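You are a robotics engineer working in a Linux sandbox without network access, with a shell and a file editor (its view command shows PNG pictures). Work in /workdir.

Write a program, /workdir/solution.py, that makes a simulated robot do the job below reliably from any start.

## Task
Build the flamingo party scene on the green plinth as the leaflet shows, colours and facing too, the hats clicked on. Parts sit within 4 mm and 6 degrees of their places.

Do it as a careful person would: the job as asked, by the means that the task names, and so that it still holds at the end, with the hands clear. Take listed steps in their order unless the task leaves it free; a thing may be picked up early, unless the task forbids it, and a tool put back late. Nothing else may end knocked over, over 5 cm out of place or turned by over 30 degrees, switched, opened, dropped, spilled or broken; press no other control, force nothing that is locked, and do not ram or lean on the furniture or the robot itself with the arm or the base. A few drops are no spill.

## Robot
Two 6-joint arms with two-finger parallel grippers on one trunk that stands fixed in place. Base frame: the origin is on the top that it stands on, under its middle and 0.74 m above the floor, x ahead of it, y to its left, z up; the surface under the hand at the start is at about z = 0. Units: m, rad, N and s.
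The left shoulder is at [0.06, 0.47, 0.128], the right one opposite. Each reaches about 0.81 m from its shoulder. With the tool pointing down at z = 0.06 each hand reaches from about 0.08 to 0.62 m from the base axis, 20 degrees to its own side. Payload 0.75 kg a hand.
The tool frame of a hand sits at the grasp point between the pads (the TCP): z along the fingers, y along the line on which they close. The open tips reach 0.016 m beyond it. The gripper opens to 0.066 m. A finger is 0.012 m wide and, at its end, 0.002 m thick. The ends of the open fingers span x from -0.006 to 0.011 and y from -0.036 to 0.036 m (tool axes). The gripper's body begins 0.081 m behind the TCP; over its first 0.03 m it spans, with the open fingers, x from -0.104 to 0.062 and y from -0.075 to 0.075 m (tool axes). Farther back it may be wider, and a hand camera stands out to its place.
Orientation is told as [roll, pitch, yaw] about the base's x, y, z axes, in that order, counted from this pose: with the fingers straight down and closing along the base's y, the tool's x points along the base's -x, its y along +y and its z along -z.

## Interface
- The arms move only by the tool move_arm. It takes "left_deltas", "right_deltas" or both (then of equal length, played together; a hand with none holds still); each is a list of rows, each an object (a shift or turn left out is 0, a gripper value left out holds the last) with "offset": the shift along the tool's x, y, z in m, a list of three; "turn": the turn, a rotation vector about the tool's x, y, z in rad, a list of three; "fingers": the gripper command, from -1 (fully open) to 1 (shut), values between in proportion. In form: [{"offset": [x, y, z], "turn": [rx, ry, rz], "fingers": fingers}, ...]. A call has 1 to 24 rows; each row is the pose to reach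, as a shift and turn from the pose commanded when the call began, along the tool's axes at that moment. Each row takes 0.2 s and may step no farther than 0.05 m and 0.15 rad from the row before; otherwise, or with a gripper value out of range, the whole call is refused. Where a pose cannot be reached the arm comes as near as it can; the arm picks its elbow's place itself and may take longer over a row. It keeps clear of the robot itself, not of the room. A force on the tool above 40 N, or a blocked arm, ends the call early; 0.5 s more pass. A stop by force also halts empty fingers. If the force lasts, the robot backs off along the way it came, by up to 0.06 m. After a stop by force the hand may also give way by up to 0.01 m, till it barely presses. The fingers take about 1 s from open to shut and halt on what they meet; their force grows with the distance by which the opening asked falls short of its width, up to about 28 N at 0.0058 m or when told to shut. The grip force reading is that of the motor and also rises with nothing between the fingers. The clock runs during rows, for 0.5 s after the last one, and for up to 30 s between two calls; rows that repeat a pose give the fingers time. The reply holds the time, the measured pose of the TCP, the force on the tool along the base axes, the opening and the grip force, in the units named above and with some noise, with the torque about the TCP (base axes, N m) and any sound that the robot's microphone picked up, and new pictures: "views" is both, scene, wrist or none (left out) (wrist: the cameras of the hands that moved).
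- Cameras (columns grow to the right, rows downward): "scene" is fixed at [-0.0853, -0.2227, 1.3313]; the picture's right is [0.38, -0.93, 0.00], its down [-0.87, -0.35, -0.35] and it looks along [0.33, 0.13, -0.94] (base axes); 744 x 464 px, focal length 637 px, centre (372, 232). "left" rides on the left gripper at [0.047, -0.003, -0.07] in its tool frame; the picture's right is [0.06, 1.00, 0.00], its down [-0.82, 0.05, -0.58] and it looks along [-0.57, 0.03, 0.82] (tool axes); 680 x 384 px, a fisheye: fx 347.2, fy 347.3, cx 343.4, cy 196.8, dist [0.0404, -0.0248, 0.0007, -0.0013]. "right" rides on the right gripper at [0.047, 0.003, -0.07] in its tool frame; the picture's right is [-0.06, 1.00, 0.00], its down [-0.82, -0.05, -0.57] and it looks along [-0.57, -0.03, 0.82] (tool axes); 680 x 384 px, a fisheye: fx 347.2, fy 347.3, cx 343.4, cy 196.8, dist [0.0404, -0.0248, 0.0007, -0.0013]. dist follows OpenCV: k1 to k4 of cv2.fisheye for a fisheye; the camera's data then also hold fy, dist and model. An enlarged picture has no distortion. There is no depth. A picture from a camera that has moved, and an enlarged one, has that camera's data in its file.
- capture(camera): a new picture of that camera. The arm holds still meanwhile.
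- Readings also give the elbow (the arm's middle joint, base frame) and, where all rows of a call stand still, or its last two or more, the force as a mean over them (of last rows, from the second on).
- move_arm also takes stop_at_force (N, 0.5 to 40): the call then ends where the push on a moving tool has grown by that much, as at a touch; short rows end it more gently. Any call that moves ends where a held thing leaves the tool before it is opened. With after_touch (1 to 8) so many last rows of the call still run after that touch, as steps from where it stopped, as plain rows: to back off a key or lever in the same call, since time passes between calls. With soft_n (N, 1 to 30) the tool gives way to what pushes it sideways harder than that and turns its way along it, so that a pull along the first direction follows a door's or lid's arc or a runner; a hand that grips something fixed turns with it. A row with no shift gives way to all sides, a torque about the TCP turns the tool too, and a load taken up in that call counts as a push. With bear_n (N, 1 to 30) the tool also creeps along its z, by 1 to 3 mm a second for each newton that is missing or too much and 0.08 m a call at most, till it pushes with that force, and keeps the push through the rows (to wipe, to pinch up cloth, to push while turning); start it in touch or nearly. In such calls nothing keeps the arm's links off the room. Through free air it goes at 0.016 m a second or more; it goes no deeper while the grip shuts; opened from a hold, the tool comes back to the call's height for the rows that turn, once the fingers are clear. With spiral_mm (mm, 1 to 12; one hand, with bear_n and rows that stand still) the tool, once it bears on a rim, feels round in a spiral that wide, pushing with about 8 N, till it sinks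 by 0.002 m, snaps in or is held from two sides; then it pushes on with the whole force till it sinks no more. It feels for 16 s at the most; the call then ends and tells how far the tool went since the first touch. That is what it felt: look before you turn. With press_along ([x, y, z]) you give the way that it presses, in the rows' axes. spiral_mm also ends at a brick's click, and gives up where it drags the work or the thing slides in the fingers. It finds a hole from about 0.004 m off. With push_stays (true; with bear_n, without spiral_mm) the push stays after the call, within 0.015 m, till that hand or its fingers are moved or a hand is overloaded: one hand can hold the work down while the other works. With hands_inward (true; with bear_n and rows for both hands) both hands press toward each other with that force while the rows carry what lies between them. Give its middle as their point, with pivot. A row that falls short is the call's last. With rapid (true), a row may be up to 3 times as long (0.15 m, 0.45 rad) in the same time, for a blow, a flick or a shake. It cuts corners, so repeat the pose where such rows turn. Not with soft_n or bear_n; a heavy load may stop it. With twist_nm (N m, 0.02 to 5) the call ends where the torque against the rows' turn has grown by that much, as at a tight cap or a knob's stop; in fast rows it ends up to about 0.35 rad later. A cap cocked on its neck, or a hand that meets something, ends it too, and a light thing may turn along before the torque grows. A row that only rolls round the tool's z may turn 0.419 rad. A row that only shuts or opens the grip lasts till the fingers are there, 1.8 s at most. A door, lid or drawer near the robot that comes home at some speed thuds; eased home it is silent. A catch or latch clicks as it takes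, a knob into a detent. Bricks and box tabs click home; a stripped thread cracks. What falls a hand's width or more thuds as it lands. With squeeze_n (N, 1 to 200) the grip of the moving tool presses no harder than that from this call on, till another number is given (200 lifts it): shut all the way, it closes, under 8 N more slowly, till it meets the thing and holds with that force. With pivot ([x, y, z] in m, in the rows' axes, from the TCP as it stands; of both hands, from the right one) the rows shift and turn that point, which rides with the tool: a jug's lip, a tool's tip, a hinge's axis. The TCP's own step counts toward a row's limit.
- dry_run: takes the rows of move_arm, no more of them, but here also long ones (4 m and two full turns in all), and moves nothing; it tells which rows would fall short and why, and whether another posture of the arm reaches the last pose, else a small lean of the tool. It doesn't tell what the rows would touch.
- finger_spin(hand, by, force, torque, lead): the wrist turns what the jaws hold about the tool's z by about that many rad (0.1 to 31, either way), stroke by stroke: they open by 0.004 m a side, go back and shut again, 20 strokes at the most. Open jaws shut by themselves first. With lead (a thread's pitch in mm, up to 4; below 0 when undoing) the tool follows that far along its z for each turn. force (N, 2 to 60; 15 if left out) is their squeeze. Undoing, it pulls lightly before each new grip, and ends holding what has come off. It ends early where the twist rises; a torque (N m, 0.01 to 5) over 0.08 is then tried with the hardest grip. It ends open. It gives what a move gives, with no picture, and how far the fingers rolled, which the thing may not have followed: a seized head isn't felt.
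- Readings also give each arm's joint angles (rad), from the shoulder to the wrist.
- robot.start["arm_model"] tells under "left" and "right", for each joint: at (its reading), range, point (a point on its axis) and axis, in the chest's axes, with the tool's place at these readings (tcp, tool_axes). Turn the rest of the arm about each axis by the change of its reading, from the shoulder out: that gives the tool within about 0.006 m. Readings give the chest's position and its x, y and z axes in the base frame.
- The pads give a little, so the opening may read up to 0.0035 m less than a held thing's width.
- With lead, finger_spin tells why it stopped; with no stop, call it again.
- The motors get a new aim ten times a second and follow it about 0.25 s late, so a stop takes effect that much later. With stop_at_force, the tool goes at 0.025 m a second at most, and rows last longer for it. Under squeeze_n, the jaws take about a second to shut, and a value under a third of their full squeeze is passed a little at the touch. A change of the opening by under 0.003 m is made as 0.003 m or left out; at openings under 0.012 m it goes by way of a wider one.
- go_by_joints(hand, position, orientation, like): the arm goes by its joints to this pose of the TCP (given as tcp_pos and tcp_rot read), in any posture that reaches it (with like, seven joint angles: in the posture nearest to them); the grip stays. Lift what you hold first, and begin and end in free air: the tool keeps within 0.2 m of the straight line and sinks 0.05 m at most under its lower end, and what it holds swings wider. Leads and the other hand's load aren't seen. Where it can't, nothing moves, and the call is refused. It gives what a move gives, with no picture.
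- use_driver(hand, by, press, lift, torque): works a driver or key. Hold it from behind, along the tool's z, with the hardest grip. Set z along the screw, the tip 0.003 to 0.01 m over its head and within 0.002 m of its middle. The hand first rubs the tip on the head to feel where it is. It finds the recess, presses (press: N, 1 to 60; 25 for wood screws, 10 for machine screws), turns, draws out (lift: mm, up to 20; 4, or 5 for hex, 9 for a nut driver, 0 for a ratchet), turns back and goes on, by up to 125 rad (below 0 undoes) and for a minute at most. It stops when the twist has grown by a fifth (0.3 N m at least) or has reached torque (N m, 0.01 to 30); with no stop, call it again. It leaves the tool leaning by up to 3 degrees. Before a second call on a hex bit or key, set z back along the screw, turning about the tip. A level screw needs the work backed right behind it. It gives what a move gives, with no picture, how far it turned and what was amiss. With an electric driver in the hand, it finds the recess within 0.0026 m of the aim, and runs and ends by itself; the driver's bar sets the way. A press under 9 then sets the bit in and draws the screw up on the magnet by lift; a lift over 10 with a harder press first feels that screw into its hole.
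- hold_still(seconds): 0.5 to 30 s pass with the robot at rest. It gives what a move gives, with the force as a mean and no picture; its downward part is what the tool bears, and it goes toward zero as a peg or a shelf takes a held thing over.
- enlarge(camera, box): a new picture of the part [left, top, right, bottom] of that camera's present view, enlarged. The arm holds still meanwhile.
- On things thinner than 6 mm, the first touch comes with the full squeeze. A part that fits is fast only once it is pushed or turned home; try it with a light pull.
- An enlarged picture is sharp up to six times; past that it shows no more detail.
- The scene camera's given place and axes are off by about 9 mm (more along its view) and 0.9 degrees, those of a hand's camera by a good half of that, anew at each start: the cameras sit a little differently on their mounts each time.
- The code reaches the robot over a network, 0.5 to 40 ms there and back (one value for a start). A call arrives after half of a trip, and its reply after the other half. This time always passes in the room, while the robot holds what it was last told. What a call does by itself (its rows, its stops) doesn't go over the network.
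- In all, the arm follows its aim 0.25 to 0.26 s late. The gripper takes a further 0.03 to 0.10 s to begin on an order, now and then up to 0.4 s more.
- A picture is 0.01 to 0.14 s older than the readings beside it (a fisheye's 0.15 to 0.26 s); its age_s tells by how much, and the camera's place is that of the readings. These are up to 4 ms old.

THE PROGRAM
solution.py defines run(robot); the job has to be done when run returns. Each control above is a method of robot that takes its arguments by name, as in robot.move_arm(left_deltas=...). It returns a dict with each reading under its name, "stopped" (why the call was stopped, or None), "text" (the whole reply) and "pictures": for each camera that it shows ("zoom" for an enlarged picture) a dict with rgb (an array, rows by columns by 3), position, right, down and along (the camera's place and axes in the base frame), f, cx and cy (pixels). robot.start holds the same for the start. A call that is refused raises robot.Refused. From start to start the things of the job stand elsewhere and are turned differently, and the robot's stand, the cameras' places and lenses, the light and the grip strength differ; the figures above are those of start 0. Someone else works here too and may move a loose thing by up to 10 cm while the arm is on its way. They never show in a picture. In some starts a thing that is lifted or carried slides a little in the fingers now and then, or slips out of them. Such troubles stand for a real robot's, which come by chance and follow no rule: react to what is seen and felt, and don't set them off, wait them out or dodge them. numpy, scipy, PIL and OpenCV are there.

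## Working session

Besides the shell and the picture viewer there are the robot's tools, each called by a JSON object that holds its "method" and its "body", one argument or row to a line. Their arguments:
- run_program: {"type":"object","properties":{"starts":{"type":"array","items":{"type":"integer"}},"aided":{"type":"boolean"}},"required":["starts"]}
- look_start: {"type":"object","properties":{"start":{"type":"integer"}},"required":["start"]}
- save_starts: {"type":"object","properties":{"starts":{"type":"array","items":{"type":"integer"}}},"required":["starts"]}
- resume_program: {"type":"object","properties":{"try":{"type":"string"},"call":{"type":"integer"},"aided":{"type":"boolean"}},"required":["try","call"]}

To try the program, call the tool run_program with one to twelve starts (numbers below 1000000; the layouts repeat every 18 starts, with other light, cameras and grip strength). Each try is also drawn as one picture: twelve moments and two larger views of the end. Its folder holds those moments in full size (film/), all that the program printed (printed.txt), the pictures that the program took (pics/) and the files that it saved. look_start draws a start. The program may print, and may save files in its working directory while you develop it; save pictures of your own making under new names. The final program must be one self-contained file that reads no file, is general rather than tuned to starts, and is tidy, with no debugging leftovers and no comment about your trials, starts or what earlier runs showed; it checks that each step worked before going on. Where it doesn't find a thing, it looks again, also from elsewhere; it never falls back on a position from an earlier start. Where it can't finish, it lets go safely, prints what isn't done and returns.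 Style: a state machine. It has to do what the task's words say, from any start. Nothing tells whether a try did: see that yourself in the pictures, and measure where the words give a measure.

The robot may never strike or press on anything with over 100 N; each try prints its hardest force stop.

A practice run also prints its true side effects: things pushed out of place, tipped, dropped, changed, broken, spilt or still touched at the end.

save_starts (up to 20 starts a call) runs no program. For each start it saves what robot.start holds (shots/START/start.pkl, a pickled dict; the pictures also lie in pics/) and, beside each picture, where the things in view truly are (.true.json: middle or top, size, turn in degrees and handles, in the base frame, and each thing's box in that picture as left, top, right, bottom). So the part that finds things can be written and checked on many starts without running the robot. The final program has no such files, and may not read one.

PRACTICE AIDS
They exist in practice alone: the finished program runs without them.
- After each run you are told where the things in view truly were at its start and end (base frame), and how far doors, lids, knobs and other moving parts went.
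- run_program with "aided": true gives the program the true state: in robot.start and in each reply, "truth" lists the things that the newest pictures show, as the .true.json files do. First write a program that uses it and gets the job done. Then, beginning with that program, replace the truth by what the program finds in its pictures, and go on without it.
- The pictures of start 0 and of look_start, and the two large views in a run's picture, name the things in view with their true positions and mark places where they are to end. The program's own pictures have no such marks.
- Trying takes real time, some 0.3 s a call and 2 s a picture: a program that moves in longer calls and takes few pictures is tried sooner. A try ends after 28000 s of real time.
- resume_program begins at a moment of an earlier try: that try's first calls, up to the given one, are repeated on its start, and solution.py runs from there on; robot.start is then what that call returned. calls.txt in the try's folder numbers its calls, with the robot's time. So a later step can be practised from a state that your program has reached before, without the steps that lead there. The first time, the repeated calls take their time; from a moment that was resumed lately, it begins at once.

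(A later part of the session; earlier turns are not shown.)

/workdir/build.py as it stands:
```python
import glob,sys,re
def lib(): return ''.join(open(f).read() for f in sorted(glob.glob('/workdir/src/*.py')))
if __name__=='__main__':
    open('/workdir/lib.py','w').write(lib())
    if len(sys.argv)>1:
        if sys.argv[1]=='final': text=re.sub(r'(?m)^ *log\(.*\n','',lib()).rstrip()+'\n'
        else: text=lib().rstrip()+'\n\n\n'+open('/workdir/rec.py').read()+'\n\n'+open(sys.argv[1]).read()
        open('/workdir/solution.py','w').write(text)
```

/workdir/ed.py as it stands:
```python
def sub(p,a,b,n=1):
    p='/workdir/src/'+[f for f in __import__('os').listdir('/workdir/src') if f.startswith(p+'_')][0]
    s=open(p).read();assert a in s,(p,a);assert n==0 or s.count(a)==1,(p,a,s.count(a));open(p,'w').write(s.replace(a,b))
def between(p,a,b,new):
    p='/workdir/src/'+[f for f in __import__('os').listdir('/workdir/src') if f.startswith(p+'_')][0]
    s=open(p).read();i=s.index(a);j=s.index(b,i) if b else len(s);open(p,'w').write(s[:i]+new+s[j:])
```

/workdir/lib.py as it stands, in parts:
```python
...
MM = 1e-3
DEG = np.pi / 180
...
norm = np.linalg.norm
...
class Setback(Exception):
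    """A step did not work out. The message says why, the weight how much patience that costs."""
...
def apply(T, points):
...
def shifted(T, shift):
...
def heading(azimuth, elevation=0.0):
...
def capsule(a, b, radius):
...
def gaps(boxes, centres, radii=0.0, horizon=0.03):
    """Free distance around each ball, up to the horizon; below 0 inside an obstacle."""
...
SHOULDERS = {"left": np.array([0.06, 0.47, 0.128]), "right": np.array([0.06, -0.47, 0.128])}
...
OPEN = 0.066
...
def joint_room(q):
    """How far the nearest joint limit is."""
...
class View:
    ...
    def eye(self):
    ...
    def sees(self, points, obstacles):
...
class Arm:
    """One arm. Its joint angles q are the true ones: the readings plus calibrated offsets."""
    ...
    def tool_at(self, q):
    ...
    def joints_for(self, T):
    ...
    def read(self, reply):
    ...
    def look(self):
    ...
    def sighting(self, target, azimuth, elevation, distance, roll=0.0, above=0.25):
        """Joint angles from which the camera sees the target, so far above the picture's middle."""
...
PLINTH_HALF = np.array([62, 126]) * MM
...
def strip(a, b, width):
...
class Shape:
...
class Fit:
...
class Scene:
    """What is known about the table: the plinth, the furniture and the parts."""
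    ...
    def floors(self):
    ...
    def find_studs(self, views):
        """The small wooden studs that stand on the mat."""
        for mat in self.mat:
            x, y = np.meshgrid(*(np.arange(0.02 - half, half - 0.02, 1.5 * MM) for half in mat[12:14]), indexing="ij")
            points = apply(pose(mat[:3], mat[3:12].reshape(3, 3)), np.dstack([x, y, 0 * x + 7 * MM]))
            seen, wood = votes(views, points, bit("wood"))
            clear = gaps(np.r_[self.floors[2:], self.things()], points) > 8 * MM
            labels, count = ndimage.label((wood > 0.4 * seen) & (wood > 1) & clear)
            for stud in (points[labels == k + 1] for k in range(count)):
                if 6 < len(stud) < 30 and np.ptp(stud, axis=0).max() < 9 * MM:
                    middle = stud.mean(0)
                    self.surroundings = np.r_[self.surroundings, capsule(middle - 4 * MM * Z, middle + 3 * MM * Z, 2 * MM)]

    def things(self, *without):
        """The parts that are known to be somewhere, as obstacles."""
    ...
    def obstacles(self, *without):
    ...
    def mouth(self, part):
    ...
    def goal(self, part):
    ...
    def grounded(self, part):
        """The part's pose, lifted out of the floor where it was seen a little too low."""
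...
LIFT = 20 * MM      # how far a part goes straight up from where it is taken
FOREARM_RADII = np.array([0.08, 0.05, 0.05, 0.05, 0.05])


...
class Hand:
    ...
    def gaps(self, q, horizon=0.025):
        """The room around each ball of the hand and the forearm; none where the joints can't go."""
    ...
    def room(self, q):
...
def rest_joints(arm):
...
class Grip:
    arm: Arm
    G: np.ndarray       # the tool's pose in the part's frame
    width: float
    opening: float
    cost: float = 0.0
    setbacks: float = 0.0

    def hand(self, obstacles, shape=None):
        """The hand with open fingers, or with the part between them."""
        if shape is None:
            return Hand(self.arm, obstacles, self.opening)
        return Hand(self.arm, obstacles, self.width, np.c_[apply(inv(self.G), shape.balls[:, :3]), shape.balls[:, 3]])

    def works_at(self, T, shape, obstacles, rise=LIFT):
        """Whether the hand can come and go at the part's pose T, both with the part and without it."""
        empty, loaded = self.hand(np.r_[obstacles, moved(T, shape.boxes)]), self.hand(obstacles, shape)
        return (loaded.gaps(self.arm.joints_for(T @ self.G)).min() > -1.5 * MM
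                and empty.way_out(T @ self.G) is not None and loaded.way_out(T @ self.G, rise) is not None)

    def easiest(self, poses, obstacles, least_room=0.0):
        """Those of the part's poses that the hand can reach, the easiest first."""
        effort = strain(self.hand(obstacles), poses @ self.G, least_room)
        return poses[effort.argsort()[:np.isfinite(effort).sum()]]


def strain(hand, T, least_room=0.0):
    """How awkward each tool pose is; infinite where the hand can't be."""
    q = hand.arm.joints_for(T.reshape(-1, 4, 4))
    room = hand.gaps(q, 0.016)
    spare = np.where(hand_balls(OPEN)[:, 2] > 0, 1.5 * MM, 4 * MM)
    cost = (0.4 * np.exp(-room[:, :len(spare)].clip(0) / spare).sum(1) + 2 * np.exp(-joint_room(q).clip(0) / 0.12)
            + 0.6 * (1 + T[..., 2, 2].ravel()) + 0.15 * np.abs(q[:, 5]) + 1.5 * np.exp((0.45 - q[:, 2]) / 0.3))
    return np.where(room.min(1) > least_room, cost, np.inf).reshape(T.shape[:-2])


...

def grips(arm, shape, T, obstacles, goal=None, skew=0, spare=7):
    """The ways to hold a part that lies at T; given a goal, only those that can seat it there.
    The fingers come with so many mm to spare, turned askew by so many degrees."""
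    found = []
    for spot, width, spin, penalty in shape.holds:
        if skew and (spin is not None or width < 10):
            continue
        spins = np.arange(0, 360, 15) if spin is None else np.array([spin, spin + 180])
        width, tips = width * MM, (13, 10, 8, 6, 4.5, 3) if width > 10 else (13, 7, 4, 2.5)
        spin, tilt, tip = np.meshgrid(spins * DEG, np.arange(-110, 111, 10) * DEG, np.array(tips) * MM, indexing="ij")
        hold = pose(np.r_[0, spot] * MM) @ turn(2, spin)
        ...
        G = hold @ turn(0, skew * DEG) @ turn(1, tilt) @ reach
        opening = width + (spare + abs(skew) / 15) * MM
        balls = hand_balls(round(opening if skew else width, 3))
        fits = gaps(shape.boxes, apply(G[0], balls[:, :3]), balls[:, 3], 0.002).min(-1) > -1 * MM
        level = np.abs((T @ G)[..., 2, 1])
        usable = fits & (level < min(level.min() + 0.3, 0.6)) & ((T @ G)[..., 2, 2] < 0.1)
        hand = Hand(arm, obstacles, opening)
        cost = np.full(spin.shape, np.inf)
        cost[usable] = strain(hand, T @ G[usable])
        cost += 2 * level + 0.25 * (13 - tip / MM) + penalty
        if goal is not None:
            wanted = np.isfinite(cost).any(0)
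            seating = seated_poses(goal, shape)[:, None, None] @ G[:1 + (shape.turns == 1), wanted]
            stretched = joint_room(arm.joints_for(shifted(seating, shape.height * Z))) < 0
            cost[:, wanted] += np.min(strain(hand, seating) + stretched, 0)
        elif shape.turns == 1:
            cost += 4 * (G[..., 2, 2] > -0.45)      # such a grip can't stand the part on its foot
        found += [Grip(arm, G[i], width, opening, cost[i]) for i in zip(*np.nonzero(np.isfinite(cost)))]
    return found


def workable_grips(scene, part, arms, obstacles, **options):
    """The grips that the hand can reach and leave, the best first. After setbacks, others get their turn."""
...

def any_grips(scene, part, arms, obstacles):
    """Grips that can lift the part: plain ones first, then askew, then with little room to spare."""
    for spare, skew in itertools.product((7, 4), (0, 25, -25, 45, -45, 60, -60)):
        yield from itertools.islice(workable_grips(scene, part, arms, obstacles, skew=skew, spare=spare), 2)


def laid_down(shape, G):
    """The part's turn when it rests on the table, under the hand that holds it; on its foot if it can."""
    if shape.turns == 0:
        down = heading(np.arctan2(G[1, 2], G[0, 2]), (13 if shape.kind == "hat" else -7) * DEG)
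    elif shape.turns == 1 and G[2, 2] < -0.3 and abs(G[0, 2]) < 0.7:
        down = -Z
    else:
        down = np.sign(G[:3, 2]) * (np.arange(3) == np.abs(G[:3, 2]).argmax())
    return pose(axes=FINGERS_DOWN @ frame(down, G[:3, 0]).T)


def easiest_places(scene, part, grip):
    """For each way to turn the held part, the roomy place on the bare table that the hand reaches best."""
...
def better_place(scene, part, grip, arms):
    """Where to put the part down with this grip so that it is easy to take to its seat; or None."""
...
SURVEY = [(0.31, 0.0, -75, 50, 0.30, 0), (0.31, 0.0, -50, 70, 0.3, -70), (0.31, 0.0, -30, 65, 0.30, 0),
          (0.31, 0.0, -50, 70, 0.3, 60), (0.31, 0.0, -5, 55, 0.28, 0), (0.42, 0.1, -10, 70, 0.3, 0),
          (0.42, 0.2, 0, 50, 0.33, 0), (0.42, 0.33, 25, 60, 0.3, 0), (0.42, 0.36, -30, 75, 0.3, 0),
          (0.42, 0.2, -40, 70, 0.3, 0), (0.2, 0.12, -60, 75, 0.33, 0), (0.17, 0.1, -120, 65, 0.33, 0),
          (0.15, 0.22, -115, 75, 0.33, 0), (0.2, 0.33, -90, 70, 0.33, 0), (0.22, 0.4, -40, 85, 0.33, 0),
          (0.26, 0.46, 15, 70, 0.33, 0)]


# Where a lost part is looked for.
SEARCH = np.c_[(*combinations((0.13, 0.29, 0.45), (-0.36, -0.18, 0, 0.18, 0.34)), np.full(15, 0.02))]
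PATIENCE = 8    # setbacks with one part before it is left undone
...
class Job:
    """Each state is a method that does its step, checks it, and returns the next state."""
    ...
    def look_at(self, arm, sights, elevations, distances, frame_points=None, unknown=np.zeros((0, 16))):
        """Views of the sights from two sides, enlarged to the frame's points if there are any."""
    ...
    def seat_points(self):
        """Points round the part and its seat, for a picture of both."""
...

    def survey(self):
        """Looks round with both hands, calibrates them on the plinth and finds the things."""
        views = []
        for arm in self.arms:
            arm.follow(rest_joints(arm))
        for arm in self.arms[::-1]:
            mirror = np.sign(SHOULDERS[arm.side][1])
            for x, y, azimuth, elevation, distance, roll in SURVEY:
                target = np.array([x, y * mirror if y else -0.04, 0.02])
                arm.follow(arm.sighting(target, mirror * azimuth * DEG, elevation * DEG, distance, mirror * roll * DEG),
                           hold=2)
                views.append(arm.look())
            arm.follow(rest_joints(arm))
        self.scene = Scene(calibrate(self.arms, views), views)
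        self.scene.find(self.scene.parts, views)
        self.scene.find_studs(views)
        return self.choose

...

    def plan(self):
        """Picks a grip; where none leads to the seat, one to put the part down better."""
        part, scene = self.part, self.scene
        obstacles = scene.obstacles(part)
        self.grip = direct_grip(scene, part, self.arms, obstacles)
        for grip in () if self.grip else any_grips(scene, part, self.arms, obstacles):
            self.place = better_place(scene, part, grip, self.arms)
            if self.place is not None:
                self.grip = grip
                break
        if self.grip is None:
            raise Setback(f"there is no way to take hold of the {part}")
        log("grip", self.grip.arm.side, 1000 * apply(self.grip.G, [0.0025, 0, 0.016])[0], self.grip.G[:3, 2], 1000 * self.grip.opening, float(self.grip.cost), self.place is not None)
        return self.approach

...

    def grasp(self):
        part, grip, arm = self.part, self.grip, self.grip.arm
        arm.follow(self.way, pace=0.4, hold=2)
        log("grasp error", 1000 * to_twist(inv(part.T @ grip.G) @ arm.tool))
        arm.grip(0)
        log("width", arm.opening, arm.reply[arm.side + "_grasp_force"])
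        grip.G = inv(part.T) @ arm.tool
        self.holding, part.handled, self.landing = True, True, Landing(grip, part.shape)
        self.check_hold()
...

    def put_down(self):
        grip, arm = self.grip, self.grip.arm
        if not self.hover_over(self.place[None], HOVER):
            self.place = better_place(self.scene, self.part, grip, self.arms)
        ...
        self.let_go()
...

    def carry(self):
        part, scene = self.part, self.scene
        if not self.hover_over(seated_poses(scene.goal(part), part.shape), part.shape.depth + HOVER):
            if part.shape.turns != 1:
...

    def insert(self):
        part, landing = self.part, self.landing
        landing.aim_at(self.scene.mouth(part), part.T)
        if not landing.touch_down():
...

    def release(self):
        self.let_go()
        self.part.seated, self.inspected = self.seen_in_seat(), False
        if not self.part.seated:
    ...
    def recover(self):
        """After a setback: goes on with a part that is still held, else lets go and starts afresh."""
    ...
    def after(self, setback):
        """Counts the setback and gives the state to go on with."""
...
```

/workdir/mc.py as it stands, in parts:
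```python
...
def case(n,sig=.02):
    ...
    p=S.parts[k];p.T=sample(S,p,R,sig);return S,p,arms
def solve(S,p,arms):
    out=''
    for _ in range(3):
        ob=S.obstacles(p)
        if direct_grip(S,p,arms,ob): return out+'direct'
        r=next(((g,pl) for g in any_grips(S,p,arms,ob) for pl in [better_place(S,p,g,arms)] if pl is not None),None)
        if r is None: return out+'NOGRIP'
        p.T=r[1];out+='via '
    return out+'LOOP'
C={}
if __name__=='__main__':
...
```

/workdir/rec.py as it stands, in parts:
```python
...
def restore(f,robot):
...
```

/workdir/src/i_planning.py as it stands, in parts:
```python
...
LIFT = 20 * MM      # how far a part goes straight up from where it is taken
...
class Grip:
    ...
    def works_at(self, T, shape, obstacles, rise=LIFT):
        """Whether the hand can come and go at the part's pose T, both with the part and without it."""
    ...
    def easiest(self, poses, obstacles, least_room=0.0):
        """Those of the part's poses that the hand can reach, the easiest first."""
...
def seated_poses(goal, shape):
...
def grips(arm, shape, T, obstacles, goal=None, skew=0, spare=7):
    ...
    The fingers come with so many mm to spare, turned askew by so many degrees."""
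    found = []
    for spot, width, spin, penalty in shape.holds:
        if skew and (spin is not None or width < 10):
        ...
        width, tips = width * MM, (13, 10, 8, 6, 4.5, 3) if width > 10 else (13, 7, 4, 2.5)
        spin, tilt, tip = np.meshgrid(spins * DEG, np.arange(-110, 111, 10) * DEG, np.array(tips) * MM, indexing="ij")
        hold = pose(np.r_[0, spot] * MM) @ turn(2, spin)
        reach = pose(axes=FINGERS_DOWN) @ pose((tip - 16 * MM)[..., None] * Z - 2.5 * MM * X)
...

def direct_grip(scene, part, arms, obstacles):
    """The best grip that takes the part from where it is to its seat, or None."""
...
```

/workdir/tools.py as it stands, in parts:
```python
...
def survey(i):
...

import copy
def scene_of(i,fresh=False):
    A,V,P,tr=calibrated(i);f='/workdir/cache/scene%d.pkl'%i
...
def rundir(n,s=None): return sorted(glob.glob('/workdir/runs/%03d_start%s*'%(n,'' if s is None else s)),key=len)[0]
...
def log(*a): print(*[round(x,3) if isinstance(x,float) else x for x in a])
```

```bash
cd /workdir && export OMP_NUM_THREADS=1 OPENBLAS_NUM_THREADS=1 && pgrep -fa mc.py; wc -l o1.txt o2.txt; cat > t.py <<'E'
from mc import *
for n in (6,137,20,392,7,480,299,212):
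    S,p,arms=case(n);ob=S.obstacles(p)
    print('##',n,p,p.heart*1000,p.T[:3,2])
    pts=apply(p.T,p.shape.balls[:,:3]);nf=len(S.floors);ns=len(S.surroundings)
    print('  near',[(('floor%d'%k if k<nf else 'sur%d'%(k-nf) if k<nf+ns else 'part'),round(1000*float(d),1)) for k,row in enumerate(ob) for d in [gaps(row[None],pts,p.shape.balls[:,3],0.2).min()] if d<.03])
    print('  ',[(len([x for a in arms for x in grips(a,p.shape,S.grounded(p),ob,skew=skew,spare=spare)]),len(list(workable_grips(S,p,arms,ob,skew=skew,spare=spare)))) for spare,skew in itertools.product((7,4),(0,25,-25,45,-45,60,-60))])
E
python3 t.py
```

```text
  300 o1.txt
  300 o2.txt
  600 total
## 6 yellow short balloon [ 483.36 -211.3    32.4 ] [-0.62  0.62  0.48]
  near [('floor0', 1.0), ('floor1', 2.8), ('floor2', -1.8), ('sur0', 13.7), ('part', 10.6)]
   [(0, 0), (24, 19), (19, 13), (17, 2), (26, 0), (1, 0), (3, 0), (2, 2), (27, 21), (22, 16), (17, 2), (28, 0), (1, 0), (2, 0)]
## 137 yellow short balloon [ 488.88 -213.96   16.4 ] [-0.69 -0.69  0.22]
  near [('floor0', 0.4), ('floor1', -1.0), ('floor2', -0.9), ('sur0', 11.5), ('part', 16.4)]
   [(0, 0), (0, 0), (0, 0), (0, 0), (0, 0), (0, 0), (0, 0), (0, 0), (0, 0), (0, 0), (0, 0), (0, 0), (0, 0), (0, 0)]
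## 20 teal hat [251.94 300.37   8.2 ] [-0.96 -0.14 -0.22]
  near [('floor0', -0.4), ('floor1', 3.4), ('sur1', 14.0)]
   [(0, 0), (0, 0), (0, 0), (0, 0), (0, 0), (0, 0), (0, 0), (0, 0), (0, 0), (0, 0), (0, 0), (0, 0), (0, 0), (0, 0)]
## 392 teal hat [302.46 131.88  14.2 ] [ 0.3  -0.93 -0.22]
  near [('floor0', 5.6), ('floor1', -0.4), ('floor3', -0.8), ('floor4', 28.6)]
   [(0, 0), (0, 0), (0, 0), (0, 0), (0, 0), (0, 0), (0, 0), (0, 0), (0, 0), (0, 0), (0, 0), (0, 0), (0, 0), (0, 0)]
## 7 teal hat [295.58 198.19  14.2 ] [ 0.15  0.96 -0.22]
  near [('floor0', 5.6), ('floor1', -0.4), ('floor3', 4.8)]
   [(0, 0), (0, 0), (0, 0), (0, 0), (0, 0), (0, 0), (0, 0), (0, 0), (0, 0), (0, 0), (0, 0), (0, 0), (0, 0), (0, 0)]
## 480 yellow hat [ 2.78 65.86  8.2 ] [ 0.96 -0.14 -0.22]
  near [('floor0', -0.4), ('sur3', 3.1)]
   [(0, 0), (0, 0), (0, 0), (0, 0), (0, 0), (0, 0), (0, 0), (0, 0), (0, 0), (0, 0), (0, 0), (0, 0), (0, 0), (0, 0)]
## 299 yellow hat [24.56 84.13  8.2 ] [-0.18 -0.96 -0.22]
  near [('floor0', -0.4), ('sur3', 9.3)]
   [(0, 0), (0, 0), (0, 0), (0, 0), (0, 0), (0, 0), (0, 0), (0, 0), (0, 0), (0, 0), (0, 0), (0, 0), (0, 0), (0, 0)]
## 212 teal present [ 206.38 -244.37    8.  ] [ 0.23 -0.97  0.  ]
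  near [('floor0', 0.0), ('floor1', 0.6)]
   [(0, 0), (0, 0), (0, 0), (0, 0), (0, 0), (0, 0), (0, 0), (0, 0), (0, 0), (0, 0), (0, 0), (0, 0), (0, 0), (0, 0)]
```

```bash
cd /workdir && export OMP_NUM_THREADS=1 OPENBLAS_NUM_THREADS=1 && cat > t.py <<'E'
from mc import *
G={}
for i in range(18):
    A,V,S,tr=scene_of(i)
    for p in S.parts:
        if p.T is None or p.shape.kind not in('hat','present','short balloon'): continue
        b=apply(p.T,p.shape.balls[:,:3]);r=p.shape.balls[:,3]
        G.setdefault(p.shape.kind,[]).append([1000*gaps(o,b,r,.2).min() for o in (S.racks,S.floors[-1:],S.surroundings[:1],S.surroundings[1:],S.things(p))])
for k,v in G.items():
    print(k)
    for n,c in zip(('racks','plinth','leaflet','other','parts'),np.sort(v,0).T): print('  ',n,c[:14].round())
S,p,arms=case(6);ob=S.obstacles(p)
for g in itertools.islice(any_grips(S,p,arms,ob),4):
    print(g.arm.side,g.G[:3,2],g.G[:3,1],g.cost,len(list(easiest_places(S,p,g))),(laid_down(p.shape,g.G)@g.G)[2,:3])
E
python3 t.py
```

```text
present
   racks [ 9. 27. 32. 32. 35. 37. 45. 57. 60. 74. 78. 80. 83. 86.]
   plinth [15. 16. 16. 28. 30. 31. 33. 39. 52. 57. 73. 78. 89. 92.]
   leaflet [200. 200. 200. 200. 200. 200. 200. 200. 200. 200. 200. 200. 200. 200.]
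   other [ 13.  47.  66.  69.  71.  80.  96.  98. 116. 118. 123. 129. 131. 136.]
   parts [30. 35. 38. 45. 62. 64. 65. 73. 74. 76. 81. 85. 89. 92.]
short balloon
   racks [-13. -13. -13. -13. -13.  -2.  -1.  -1.  -1.  -0.  -0.   0.   0.   1.]
   plinth [ 2.  4.  6.  9. 11. 17. 18. 25. 28. 28. 35. 37. 39. 44.]
   leaflet [ 1.  2.  8.  8. 25. 26. 29. 34. 35. 36. 36. 38. 38. 39.]
   other [131. 132. 135. 141. 146. 147. 147. 147. 149. 151. 152. 153. 155. 156.]
   parts [ 5.  5. 18. 19. 19. 22. 22. 27. 27. 27. 28. 30. 30. 30.]
hat
   racks [ 1.  3.  5.  7.  9. 13. 14. 16. 26. 27. 33. 41. 43. 53.]
   plinth [11. 15. 17. 23. 27. 29. 37. 46. 52. 56. 58. 65. 88. 93.]
   leaflet [200. 200. 200. 200. 200. 200. 200. 200. 200. 200. 200. 200. 200. 200.]
   other [ 11.  33.  35.  36.  38.  42.  43.  56.  69.  80.  84.  84.  87. 105.]
   parts [20. 21. 23. 23. 24. 28. 34. 36. 41. 41. 46. 56. 61. 64.]
right [ 0.43  0.3  -0.85] [0.23 0.88 0.42] 3.8710926426449452 0 [ 0.46 -0.63 -0.62]
right [ 0.28  0.36 -0.89] [0.23 0.88 0.42] 3.8833071907489174 0 [ 0.29 -0.78 -0.56]
right [ 0.28  0.36 -0.89] [-0.23 -0.88 -0.42] 4.682649703516061 0 [-0.29  0.78 -0.56]
right [ 0.28  0.36 -0.89] [-0.23 -0.88 -0.42] 4.719949967740288 0 [-0.29  0.78 -0.56]
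```

```bash
cd /workdir && export OMP_NUM_THREADS=1 OPENBLAS_NUM_THREADS=1 && cat > e9.py <<'E'
from ed import *
sub('i','''    cost: float = 0.0
    setbacks''','''    cost: float = 0.0
    least_room: float = 0.0
    setbacks''')
sub('i','.min() > -1.5 * MM\n','.min() > self.least_room - 1.5 * MM\n')
sub('i','''    return np.where(room.min(1) > least_room, cost, np.inf).reshape(T.shape[:-2])''',
'''    tightest = room.min(1)
    return np.where(tightest > least_room, cost - tightest.clip(None, 0) / MM, np.inf).reshape(T.shape[:-2])''')
sub('i','''def grips(arm, shape, T, obstacles, goal=None, skew=0, spare=7):
    """The ways to hold a part that lies at T; given a goal, only those that can seat it there.
    The fingers come with so many mm to spare, turned askew by so many degrees."""''',
'''def grips(arm, shape, T, obstacles, goal=None, skew=0, spare=7, least_room=0.0):
    """The ways to hold a part that lies at T; given a goal, only those that can seat it there.
    The fingers come with so many mm to spare, turned askew by so many degrees."""''')
sub('i','cost[usable] = strain(hand, T @ G[usable])','cost[usable] = strain(hand, T @ G[usable], least_room)')
sub('i','''            cost += 4 * (G[..., 2, 2] > -0.45)      # such a grip can't stand the part on its foot
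        found += [Grip(arm, G[i], width, opening, cost[i]) for i''','''            cost += 4 * (G[..., 2, 2] > -0.45)      # such a grip can't stand the part on its foot
        elif shape.turns == 0:
            cost += 4 * (np.abs(np.sin(tilt)) < 0.6)    # such a grip can't lay the part down
        found += [Grip(arm, G[i], width, opening, cost[i], least_room) for i''')
between('i','def any_grips','def laid_down','''def any_grips(scene, part, arms, obstacles):
    """Grips that can lift the part: plain ones first, then askew, then with little room to spare,
    and at last those that use up the padding of the hand and the obstacles."""
    for (spare, least_room), skew in itertools.product(((7, 0), (4, 0), (4, -2 * MM), (3, -4 * MM)),
                                                       (0, 25, -25, 45, -45, 60, -60)):
        found = workable_grips(scene, part, arms, obstacles, skew=skew, spare=spare, least_room=least_room)
        yield from itertools.islice(found, 2)


''')
sub('i','''        down = heading(np.arctan2(G[1, 2], G[0, 2]), (13 if shape.kind == "hat" else -7) * DEG)
''','''        level = np.cross(G[:3, 1], Z)
        level *= np.copysign(1, level @ G[:3, 2])
        down = heading(np.arctan2(level[1], level[0]), (13 if shape.kind == "hat" else -7) * DEG)
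''')
E
python3 e9.py; cat > t.py <<'E'
from mc import *
for n in map(int,sys.argv[1:]):
    S,p,arms=case(n);ob=S.obstacles(p);T=p.T
    r=next(((g,pl) for g in any_grips(S,p,arms,ob) for pl in [better_place(S,p,g,arms)] if pl is not None),None)
    if r is None: print(n,p,'none');continue
    g=r[0];room=g.hand(ob).gaps(g.arm.joints_for(S.grounded(p)@g.G))[0];k=room.argmin()
    print(n,p,g.arm.side,'w',g.width,'open',g.opening,'least',g.least_room,'room',room.min(),k,'tool z',(T@g.G)[:3,2],'y in part',g.G[:3,1],'tip',1000*apply(T@g.G,[.0025,0,.016])[0]-1000*p.heart,solve(S,p,arms))
E
python3 t.py 6 137 20 392 7 480 299 212
```

```text
6 yellow short balloon none
137 yellow short balloon right w 0.0205 open 0.0275 least -0.002 room -0.001364557072520256 80 tool z [-0.33  0.21 -0.92] y in part [0.35 0.61 0.71] tip [-1.    0.64 -2.76] via direct
20 teal hat left w 0.016 open 0.02 least -0.002 room -0.0018859159899875522 10 tool z [ 0.5   0.32 -0.81] y in part [-0.26 -0.97  0.  ] tip [ 3.42  1.23 -1.97] via direct
392 teal hat left w 0.016 open 0.020666666666666667 least -0.004 room -0.003870714921504259 4 tool z [ 0.4   0.02 -0.92] y in part [ 0.23 -0.88  0.42] tip [ 0.59  1.91 -2.3 ] via direct
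7 teal hat left w 0.016 open 0.02 least -0.002 room -6.849016062915325e-05 17 tool z [ 0.26  0.09 -0.96] y in part [-0.26 -0.97  0.  ] tip [ 0.48 -1.66 -2.43] via direct
480 yellow hat left w 0.016 open 0.021666666666666667 least -0.002 room -0.0017295073485001922 1 tool z [-0.55 -0.52 -0.65] y in part [-0.45 -0.78  0.42] tip [-3.58 -1.27 -1.51] via direct
299 yellow hat none
212 teal present right w 0.016 open 0.02 least -0.002 room -0.0005875000497326255 0 tool z [-0. -0. -1.] y in part [-0. -1.  0.] tip [ 2.04 -8.77 -3.  ] via direct
```

```bash
cd /workdir && export OMP_NUM_THREADS=1 OPENBLAS_NUM_THREADS=1 && cat > t1.py <<'E'
from mc import *
S,p,arms=case(6);ob=S.obstacles(p)
for g in itertools.islice(any_grips(S,p,arms,ob),30):
    E=list(easiest_places(S,p,g))
    print(g.arm.side,g.G[:3,2],g.G[:3,1],round(g.cost,1),g.least_room,len(E),(laid_down(p.shape,g.G)@g.G)[2,:3])
S,p,arms=case(299);ob=S.obstacles(p)
print([(len([x for a in arms for x in grips(a,p.shape,S.grounded(p),ob,skew=skew,spare=spare,least_room=lr)]),len(list(workable_grips(S,p,arms,ob,skew=skew,spare=spare,least_room=lr)))) for (spare,lr),skew in itertools.product(((4,-.002),(3,-.004)),(0,25,-25,45,-45,60,-60))])
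E
python3 t1.py
```

```text
right [ 0.43  0.3  -0.85] [0.23 0.88 0.42] 7.9 0 0 [ 0.89  0.05 -0.44]
right [ 0.28  0.36 -0.89] [0.23 0.88 0.42] 7.9 0 0 [ 0.96  0.05 -0.28]
right [ 0.28  0.36 -0.89] [-0.23 -0.88 -0.42] 8.7 0 0 [-0.96 -0.05 -0.28]
right [ 0.28  0.36 -0.89] [-0.23 -0.88 -0.42] 8.7 0 0 [-0.96 -0.05 -0.28]
right [ 0.63  0.4  -0.66] [0.35 0.61 0.71] 7.4 0 0 [ 0.9   0.09 -0.42]
right [ 0.63  0.4  -0.66] [0.35 0.61 0.71] 8.2 0 0 [ 0.9   0.09 -0.42]
right [ 0.  0. -1.] [ 0.26 -0.97  0.  ] 10.3 0 0 [ 0.99  0.   -0.12]
right [ 0.  0. -1.] [ 0.26 -0.97  0.  ] 10.4 0 0 [ 0.99  0.   -0.12]
right [ 0.43  0.3  -0.85] [0.23 0.88 0.42] 7.6 0 0 [ 0.89  0.05 -0.44]
right [ 0.43  0.3  -0.85] [0.23 0.88 0.42] 7.6 0 0 [ 0.89  0.05 -0.44]
right [ 0.28  0.36 -0.89] [-0.23 -0.88 -0.42] 8.4 0 0 [-0.96 -0.05 -0.28]
right [ 0.17  0.42 -0.89] [-0.   -0.91 -0.42] 8.4 0 0 [-0.96 -0.05 -0.28]
right [ 0.63  0.4  -0.66] [0.35 0.61 0.71] 7.5 0 0 [ 0.9   0.09 -0.42]
right [ 0.63  0.4  -0.66] [0.35 0.61 0.71] 8.2 0 0 [ 0.9   0.09 -0.42]
right [ 0.  0. -1.] [ 0.26 -0.97  0.  ] 10.3 -0.002 0 [ 0.99  0.   -0.12]
right [ 0.  0. -1.] [ 0.26 -0.97  0.  ] 10.4 -0.002 0 [ 0.99  0.   -0.12]
right [ 0.43  0.3  -0.85] [0.23 0.88 0.42] 7.6 -0.002 0 [ 0.89  0.05 -0.44]
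right [ 0.43  0.3  -0.85] [0.23 0.88 0.42] 7.6 -0.002 0 [ 0.89  0.05 -0.44]
right [ 0.28  0.36 -0.89] [-0.23 -0.88 -0.42] 8.4 -0.002 0 [-0.96 -0.05 -0.28]
right [ 0.17  0.42 -0.89] [-0.   -0.91 -0.42] 8.4 -0.002 0 [-0.96 -0.05 -0.28]
right [ 0.63  0.4  -0.66] [0.35 0.61 0.71] 7.5 -0.002 0 [ 0.9   0.09 -0.42]
right [ 0.63  0.4  -0.66] [0.35 0.61 0.71] 8.2 -0.002 0 [ 0.9   0.09 -0.42]
right [ 0.69  0.2  -0.7 ] [-0.61 -0.35 -0.71] 9.4 -0.002 0 [-0.96 -0.09 -0.26]
right [ 0.  0. -1.] [ 0.26 -0.97  0.  ] 10.0 -0.004 0 [ 0.99  0.   -0.12]
right [ 0.  0. -1.] [ 0.26 -0.97  0.  ] 10.1 -0.004 0 [ 0.99  0.   -0.12]
right [ 0.43  0.3  -0.85] [0.23 0.88 0.42] 7.5 -0.004 0 [ 0.89  0.05 -0.44]
right [ 0.43  0.3  -0.85] [0.23 0.88 0.42] 7.5 -0.004 0 [ 0.89  0.05 -0.44]
right [ 0.17  0.42 -0.89] [-0.   -0.91 -0.42] 8.3 -0.004 0 [-0.96 -0.05 -0.28]
right [ 0.28  0.36 -0.89] [-0.23 -0.88 -0.42] 8.3 -0.004 0 [-0.96 -0.05 -0.28]
right [ 0.63  0.4  -0.66] [0.35 0.61 0.71] 7.5 -0.004 0 [ 0.9   0.09 -0.42]
[(0, 0), (0, 0), (0, 0), (0, 0), (0, 0), (0, 0), (0, 0), (0, 0), (0, 0), (0, 0), (0, 0), (0, 0), (0, 0), (0, 0)]
```

```bash
cd /workdir && export OMP_NUM_THREADS=1 OPENBLAS_NUM_THREADS=1 && cat > e9.py <<'E'
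from ed import *
sub('i','''        spin, tilt, tip = np.meshgrid(spins * DEG, np.arange(-110, 111, 10) * DEG, np.array(tips) * MM, indexing="ij")
''','''        spin, tilt, tip = np.meshgrid(spins * DEG, tilts * DEG, np.array(tips) * MM, indexing="ij")
''')
sub('i','''    found = []
    for spot, width, spin''','''    found, tilts = [], np.arange(-160, 161, 10) if goal is None else np.arange(-110, 111, 10)
    for spot, width, spin''')
between('i','def direct_grip','def laid_down','''def direct_grip(scene, part, arms, obstacles, **options):
    """The best grip that takes the part from where it is to its seat, or None."""
    seats = seated_poses(scene.goal(part), part.shape)
    return next((grip for grip in workable_grips(scene, part, arms, obstacles, goal=seats[0], **options)
                 for seat in grip.easiest(seats, obstacles)[:2]
                 if grip.works_at(seat, part.shape, obstacles, part.shape.depth + LIFT)), None)


''')
open('/workdir/src/i_planning.py','a').write('''

def best_grip(scene, part, arms):
    """A grip that leads to the seat, else one with a place to put the part down better. Where room is short,
    the fingers open less widely, and at last they use up the padding of the hand and the obstacles."""
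    obstacles = scene.obstacles(part)
    for spare, least_room in ((7, 0), (4, 0), (4, -2 * MM), (3, -4 * MM)):
        if grip := direct_grip(scene, part, arms, obstacles, spare=spare, least_room=least_room):
            return grip, None
        for skew in (0, 25, -25, 45, -45, 60, -60):
            found = workable_grips(scene, part, arms, obstacles, skew=skew, spare=spare, least_room=least_room)
            for grip in itertools.islice(found, 2):
                place = better_place(scene, part, grip, arms)
                if place is not None:
                    return grip, place
    raise Setback(f"there is no way to take hold of the {part}")
''')
between('k','    def plan(self):','        log("grip"','''    def plan(self):
        self.grip, self.place = best_grip(self.scene, self.part, self.arms)
''')
s=open('/workdir/mc.py').read();i=s.index('def solve');j=s.index('C={}')
open('/workdir/mc.py','w').write(s[:i]+'''def solve(S,p,arms):
    out=''
    for _ in range(3):
        try: g,pl=best_grip(S,p,arms)
        except Setback: return out+'NOGRIP'
        tag=('T%d'%(-1000*g.least_room) if g.least_room else 'S' if g.opening-g.width<.0069 else '')
        if pl is None: return out+'direct'+tag
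        p.T=pl;out+='via'+tag+'-'
    return out+'LOOP'
'''+s[j:])
E
python3 e9.py; cat > t.py <<'E'
from mc import *
for n in map(int,sys.argv[1:]):
    S,p,arms=case(n);ob=S.obstacles(p);T=p.T;t=time.time()
    try: g,pl=best_grip(S,p,arms)
    except Setback: print(n,p,'none');continue
    room=g.hand(ob).gaps(g.arm.joints_for(S.grounded(p)@g.G))[0];k=room.argmin()
    print(n,p,g.arm.side,'open %.1f room %.1f'%(1000*(g.opening-g.width),1000*room.min()),k,'tool z',(T@g.G)[:3,2],'y in part',g.G[:3,1],'tip',1000*apply(T@g.G,[.0025,0,.016])[0]-1000*p.heart,'%.0fs'%(time.time()-t),solve(S,p,arms))
E
python3 t.py 6 137 20 392 7 480 299 212
(python3 mc.py 600 1600 2 > o1.txt 2>&1 &  python3 mc.py 601 1600 2 > o2.txt 2>&1 ; wait) & sleep 500; cat o1.txt o2.txt | awk '{print $2,$3}' | sort | uniq -c; grep -hE "NOGRIP|LOOP|Error|T[24]" o1.txt o2.txt
```

```text
6 yellow short balloon right open 4.0 room 1.2 30 tool z [ 0.62 -0.62 -0.48] y in part [ 0.26 -0.97  0.  ] tip [ 1.85 -1.86 -1.45] 2s directS
137 yellow short balloon right open 7.0 room -1.4 80 tool z [-0.33  0.21 -0.92] y in part [0.35 0.61 0.71] tip [-1.    0.64 -2.76] 4s viaT2-direct
20 teal hat left open 4.0 room -1.9 10 tool z [ 0.5   0.32 -0.81] y in part [-0.26 -0.97  0.  ] tip [ 3.42  1.23 -1.97] 1s directT2
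392 teal hat left open 7.0 room -1.8 22 tool z [ 0.25 -0.28 -0.93] y in part [-0.35 -0.61  0.71] tip [ 0.13  1.02 -2.33] 2s viaT2-direct
7 teal hat left open 10.0 room 0.3 0 tool z [ 0.59  0.29 -0.75] y in part [0.   0.71 0.71] tip [ 1.48 -1.04 -1.79] 1s via-direct
480 yellow hat left open 5.7 room -1.8 0 tool z [ 0.48 -0.56 -0.68] y in part [0.23 0.88 0.42] tip [-0.49 -1.38 -1.59] 2s viaT2-direct
299 yellow hat left open 7.0 room 1.3 0 tool z [-0.28 -0.25 -0.93] y in part [-0.26 -0.97  0.  ] tip [-0.46  1.16 -2.33] 1s via-direct
212 teal present right open 4.0 room -0.6 0 tool z [-0. -0. -1.] y in part [-0. -1.  0.] tip [ 2.04 -8.77 -3.  ] 1s viaT2-direct
    424 balloon direct
     84 balloon via-direct
      2 balloon viaT2-direct
    236 hat direct
      2 hat directT2
     20 hat via-direct
    217 present direct
     11 present via-direct
      4 present viaT2-direct
1080 balloon viaT2-direct [ 405. -195.   16.] [-0.98  0.16  0.13] 5s
1332 present viaT2-direct [ 196. -263.    8.] [ 0.75 -0.66  0.  ] 1s
1352 hat directT2 [299. 192.  14.] [-0.89  0.41 -0.22] 1s
1400 present viaT2-direct [ 330. -192.   14.] [ 1.   -0.01  0.  ] 1s
1440 present viaT2-direct [ 304. -278.   14.] [ 0.87 -0.49  0.  ] 1s
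871 present viaT2-direct [ 242. -387.    8.] [ 1.   -0.02  0.  ] 1s
1507 balloon viaT2-direct [ 383. -290.   32.] [-0.29 -0.95  0.13] 4s
1573 hat directT2 [264. 297.   8.] [-0.94 -0.24 -0.22] 0s
```

```bash
cd /workdir && export OMP_NUM_THREADS=1 OPENBLAS_NUM_THREADS=1 && cp -r src bak/029a && cat > mc2.py <<'E'
import mc
from mc import *
G=mc.direct_grip.__globals__
def follow(self,*legs,**k): self.reading=np.atleast_2d(legs[-1])[-1]-self.offsets
Arm.follow=follow
HELD=[None]
def grip(self,o): self.opening=o if o else HELD[0].grip.width-.001
Arm.grip=grip;Arm.look=lambda s:None
class V: play=0;eye=np.zeros(3)
Arm.zoom=lambda s,p:V()
Scene.find=lambda s,p,v:None
G['fit_outline']=lambda part,T,*a,**k:Fit(T,1.,None)
G['log']=lambda *a:None
def chain(n,sig):
    S,p,arms=case(n,sig);job=Job.__new__(Job);HELD[0]=job
    job.__dict__.update(arms=arms,scene=S,part=p,grip=None,landing=None,place=None,way=None,holding=False,views=[],shunned=[],setbacks=0,inspected=False,finishing=0)
    for a in arms:a.opening=OPEN
    h=p.heart;st=job.locate;out=[]
    for _ in range(60):
        name=st.__name__
        try:
            if name=='measure':
                part=p;ends,body=np.outer((-1,1),part.shape.span*Y),np.outer((0.15,0.3),part.shape.height*Z)
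                sights=np.r_[apply(S.mouth(part),ends+1*MM*Z),apply(part.T,np.r_[ends,body])]
                job.look_at(job.grip.arm.other,sights,(30,20,40,52),(0.16,0.2,0.26,0.33),job.seat_points());return h,out,'OK'
            if name=='choose':
                if p.setbacks>=PATIENCE: return h,out,'FAIL'
                job.grip=job.place=None;st=job.locate;continue
            st=st()
        except Setback as s: out.append(name+': '+str(s));st=job.after(s)
    return h,out,'FAIL'
if __name__=='__main__':
    for n in range(*map(int,sys.argv[1:4])):
        t=time.time();h,out,r=chain(n,.025);print(n,r,(h*1000).round(),'%.0fs'%(time.time()-t),out[:3],len(out),flush=True)
E
cat > t.py <<'E'
from mc import *
# survey coverage
x,y=np.meshgrid(np.arange(.62,-.04,-.02),np.arange(.44,-.56,-.02),indexing='ij');tot=[]
for i in (0,5,13):
    A,V,S,tr=scene_of(i);z=np.where(gaps(S.floors,np.dstack([x,y,0*x+.018]))<0,.034,.014);P=np.dstack([x,y,z])
    tot.append(sum((v.sees(P,S.obstacles(*[p for p in S.parts if p.shape.kind in('hat','present','short balloon')]))&(norm(P-v.eye,axis=-1)<.5)).astype(int) for v in V));print(len(V))
tot=np.min(tot,0)
for r,xx in zip(tot,x[:,0]): print('%5.2f'%xx,''.join('#' if c>9 else str(c) if c else '.' for c in r))
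print('      '+''.join('|' if abs(v*10-round(v*10))<1e-6 else ' ' for v in y[0]))
E
python3 t.py; (python3 mc2.py 2000 2600 2 > o1.txt 2>&1 &  python3 mc2.py 2001 2600 2 > o2.txt 2>&1 ; wait) & sleep 500; cat o1.txt o2.txt | awk '{print $2,$NF}' | sort | uniq -c; grep -hv '\[\] 0' o1.txt o2.txt | cut -c1-260 | head -40
```

```text
28
28
28
 0.62 2222223221111..........................33222222232
 0.60 2223333221111..........................33222222233
 0.58 2234433321111..........................24334332333
 0.56 3234444331111..........................34433433333
 0.54 3334445541111..........................55334453322
 0.52 444445566311........................66356344554221
 0.50 43444557641....267###############85887656535634311
 0.48 3333336662......69###############89997667555533232
 0.46 .....1586311..148##################866767664543333
 0.44 .......875.....16################........956533433
 0.42 .......87798988####################9#9##9656423322
 0.40 .......985676678########################9776433222
 0.38 .......8#835#524############999##########776444333
 0.36 .......89######################8#######98544333333
 0.34 .......588#####################7####98888543333333
 0.32 .......5778####################8##8876657544433333
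 0.30 .......5888####################9#89987666534222223
 0.28 .......28894..######################97776432122222
 0.26 .......25889###################8#99876665422112222
 0.24 .......24579###################9998666665222111111
 0.22 .......244789#####################7666543222111..1
 0.20 .......134578#####8544442356678#88766653222211....
 0.18 111111113456899#9#####978####998677666432222......
 0.16 12222222345578789#####78889##977656665433321......
 0.14 ....2223345446678889#97778889766554565333.........
 0.12 ....2222344445567778755666768566555554433.........
 0.10 ....1222444444567775434445656543666544431.........
 0.08 ....1223334444656764434445666544565543211.........
 0.06 ....1112222334465554544555564554344322211.........
 0.04 ....11112222224554335...55556533224222122.........
 0.02 ....1211222222344443.....5555422222221122.........
-0.00 ....2211121111122233.....4544311122211122.........
-0.02 ....2211111111112223.....3333211111111122.........
        |    |    |    |    |    |    |    |    |    |  
    599 OK 0
      1 OK 1
2478 OK [  5. 106.   8.] 23s ['carry: there is no room to bring the yellow hat to its seat'] 1
```

```bash
cd /workdir && export OMP_NUM_THREADS=1 OPENBLAS_NUM_THREADS=1 && python3 build.py final && awk 'length>120{print FILENAME":"FNR": "length": "$0}' solution.py; python3 lint.py; wc solution.py; grep -n "log" solution.py
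```

```text
solution.py:857: 121:     outlines += [strip(a, b, width) for line, width in zip(legs + [neck], (4.1, 4.1, 7)) for a, b in zip(line, line[1:])]
solution.py:898: 123:     return Shape("backdrop", pieces, (0, 90), marks, [((y, 140), 4, 90, abs(y) / 20) for y in (-35, 0, 35)], 1, (0.4, 0.5))
solution.py:1226: 123:                     self.surroundings = np.r_[self.surroundings, capsule(middle - 4 * MM * Z, middle + 3 * MM * Z, 2 * MM)]
solution.py:1367: 122:             filled = ndimage.uniform_filter((green > 1) * (green / np.maximum(seen, 1)), np.round(2 * PLINTH_HALF / cell))
solution.py:1480: 127:         shifts = np.array([Z * h for h in (0.04, 0.09, 0.16)] + [(-0.06, 0, 0.05), (0, 0.06, 0.03), (0, -0.06, 0.03)])[:, None]
unused globals ['run']
unused attrs []
unknown attrs ['Refused', 'cache', 'capture', 'enlarge', 'start', 'x']
long lines [857, 898, 1226, 1368, 1482]
  2233  14191 111968 solution.py
1068:        mask = cv2.morphologyEx(mask, cv2.MORPH_CLOSE, np.ones((ribbon, ribbon)))
1149:    mask = cv2.morphologyEx(mask.astype("u1"), cv2.MORPH_CLOSE, np.ones((3, 3)))
1150:    mask = cv2.morphologyEx(mask, cv2.MORPH_OPEN, np.ones((11, 11)))
1463:            reached = np.logical_and.accumulate(smooth & (tight > np.clip(hand[0], -0.01, 2 * MM) - 1 * MM))
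```

```bash
cd /workdir && export OMP_NUM_THREADS=1 OPENBLAS_NUM_THREADS=1 && cat > e9.py <<'E'
from ed import *
sub('a','import copy\n','''"""Builds the flamingo party scene on the green plinth, in the order of the leaflet.

Both hands first look round, which calibrates them on the plinth and finds the parts. For each part,
one hand then takes it and holds it over its seat, while the other hand's camera measures both.
The states (see Job at the end of the file):

    survey -> choose -> locate -> plan -> approach -> grasp -> carry -> measure -> insert
    insert -> (click | lean) -> release -> choose -> ... -> inspect -> finish

A part that is lost leads to search, one that lies awkwardly to put_down, and any Setback to recover.
"""

import copy
''')
sub('f','''    outlines += [strip(a, b, width) for line, width in zip(legs + [neck], (4.1, 4.1, 7)) for a, b in zip(line, line[1:])]
''','''    for line, width in zip(legs + [neck], (4.1, 4.1, 7)):
        outlines += [strip(a, b, width) for a, b in zip(line, line[1:])]
''')
sub('f','''    return Shape("backdrop", pieces, (0, 90), marks, [((y, 140), 4, 90, abs(y) / 20) for y in (-35, 0, 35)], 1, (0.4, 0.5))
''','''    holds = [((y, 140), 4, 90, abs(y) / 20) for y in (-35, 0, 35)]
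    return Shape("backdrop", pieces, (0, 90), marks, holds, 1, (0.4, 0.5))
''')
sub('h','''                    middle = stud.mean(0)
                    self.surroundings = np.r_[self.surroundings, capsule(middle - 4 * MM * Z, middle + 3 * MM * Z, 2 * MM)]
''','''                    ends = stud.mean(0) + np.outer((-4, 3), MM * Z)
                    self.surroundings = np.r_[self.surroundings, capsule(*ends, 2 * MM)]
''')
sub('h','''            filled = ndimage.uniform_filter((green > 1) * (green / np.maximum(seen, 1)), np.round(2 * PLINTH_HALF / cell))
''','''            greenness = (green > 1) * (green / np.maximum(seen, 1))
            filled = ndimage.uniform_filter(greenness, np.round(2 * PLINTH_HALF / cell))
''')
sub('i','''        shifts = np.array([Z * h for h in (0.04, 0.09, 0.16)] + [(-0.06, 0, 0.05), (0, 0.06, 0.03), (0, -0.06, 0.03)])[:, None]
        stops = np.vstack([*self.arm.joints_for(shifted(self.arm.tool_at(ends), shifts)), rest_joints(self.arm),
''','''        stops = np.vstack([*self.arm.joints_for(shifted(self.arm.tool_at(ends), DETOURS[:, None])), rest_joints(self.arm),
''')
sub('i','''        stops = np.vstack([*self.arm.joints_for(shifted(self.arm.tool_at(ends), DETOURS[:, None])), rest_joints(self.arm),
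''','''        detours = self.arm.joints_for(shifted(self.arm.tool_at(ends), DETOURS[:, None]))
        stops = np.vstack([*detours, rest_joints(self.arm),
''')
sub('i','''FOREARM_RADII = np.array([0.08, 0.05, 0.05, 0.05, 0.05])
''','''FOREARM_RADII = np.array([80, 50, 50, 50, 50]) * MM
DETOURS = np.array([(0, 0, 40), (0, 0, 90), (0, 0, 160), (-60, 0, 50), (0, 60, 30), (0, -60, 30)]) * MM
''')
sub('k','''(0.26, 0.46, 15, 70, 0.33, 0)]


# Where''','''(0.26, 0.46, 15, 70, 0.33, 0)]
# Where''')
between('k','    def survey(self):','        self.scene = Scene(','''    def survey(self):
        """Looks round with both hands, calibrates them on the plinth and finds the things.
        After a setback, the looks come from other sides."""
        views = []
        for arm in self.arms:
            arm.follow(rest_joints(arm))
        for arm in self.arms[::-1]:
            mirror = np.sign(SHOULDERS[arm.side][1])
            for x, y, azimuth, elevation, distance, roll in SURVEY:
                target = np.array([x, y * mirror if y else -0.04, 0.02])
                azimuth = mirror * (azimuth - 6 * self.setbacks)
                q = arm.sighting(target, azimuth * DEG, elevation * DEG, distance, mirror * roll * DEG)
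                if joint_room(q - arm.offsets) > -0.04:
                    arm.follow(q, hold=2)
                    views.append(arm.look())
            arm.follow(rest_joints(arm))
''')
sub('k','''    def plan(self):
''','''    def plan(self):
        """Picks the hand and its grip."""
''')
sub('k','''    def grasp(self):
''','''    def grasp(self):
        """Takes the part and lifts it; one that is in its seat already only has to be set right."""
''')
sub('k','''    def put_down(self):
''','''    def put_down(self):
        """Lays the part on the bare table, to be taken anew."""
''')
sub('k','''    def carry(self):
''','''    def carry(self):
        """Brings the part over its seat."""
''')
sub('k','''    def insert(self):
''','''    def insert(self):
        """Lets the part's foot down into its seat."""
''')
sub('k','''    def release(self):
''','''    def release(self):
        """Lets go, and looks whether the part stays in its seat."""
''')
E
python3 e9.py && python3 build.py final && python3 lint.py && cat > t.py <<'E'
from tools import *
R=[]
for run,ss in ((27,range(36,48)),(28,range(48,60))):
  for s in ss:
    d=rundir(run,s);f=sorted(glob.glob(d+'/s*_choose.pkl'))[0];job=restore(f,None)[0]
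    for a in job.arms:
        a.mount,a.offsets,a.base=a.given_mount,np.zeros(6),np.eye(4);m=np.sign(SHOULDERS[a.side][1])
        R.append([[joint_room(a.sighting(np.array([x,y*m if y else -.04,.02]),m*(az-6*k)*DEG,el*DEG,di,m*ro*DEG)) for x,y,az,el,di,ro in SURVEY] for k in range(3)])
R=np.array(R);print(R[0::2].min(0));print(R[1::2].min(0))
E
python3 t.py
```

```text
unused globals ['run']
unused attrs []
unknown attrs ['Refused', 'cache', 'capture', 'enlarge', 'start', 'x']
long lines []
[[0.88 0.76 0.34 0.33 0.43 0.36 0.79 0.69 0.44 0.5  0.34 0.53 0.38 0.36 0.17 0.32]
 [0.91 0.7  0.39 0.43 0.54 0.37 0.83 0.71 0.44 0.5  0.34 0.52 0.39 0.37 0.17 0.32]
 [0.93 0.63 0.42 0.5  0.64 0.38 0.87 0.72 0.44 0.5  0.34 0.51 0.4  0.38 0.18 0.31]]
[[0.86 0.8  0.56 0.55 0.7  0.36 0.79 0.69 0.44 0.5  0.35 0.53 0.38 0.36 0.17 0.32]
 [0.89 0.75 0.57 0.61 0.74 0.37 0.83 0.71 0.44 0.5  0.34 0.52 0.39 0.37 0.18 0.32]
 [0.93 0.69 0.58 0.66 0.79 0.38 0.87 0.73 0.45 0.5  0.34 0.51 0.4  0.38 0.18 0.32]]
```

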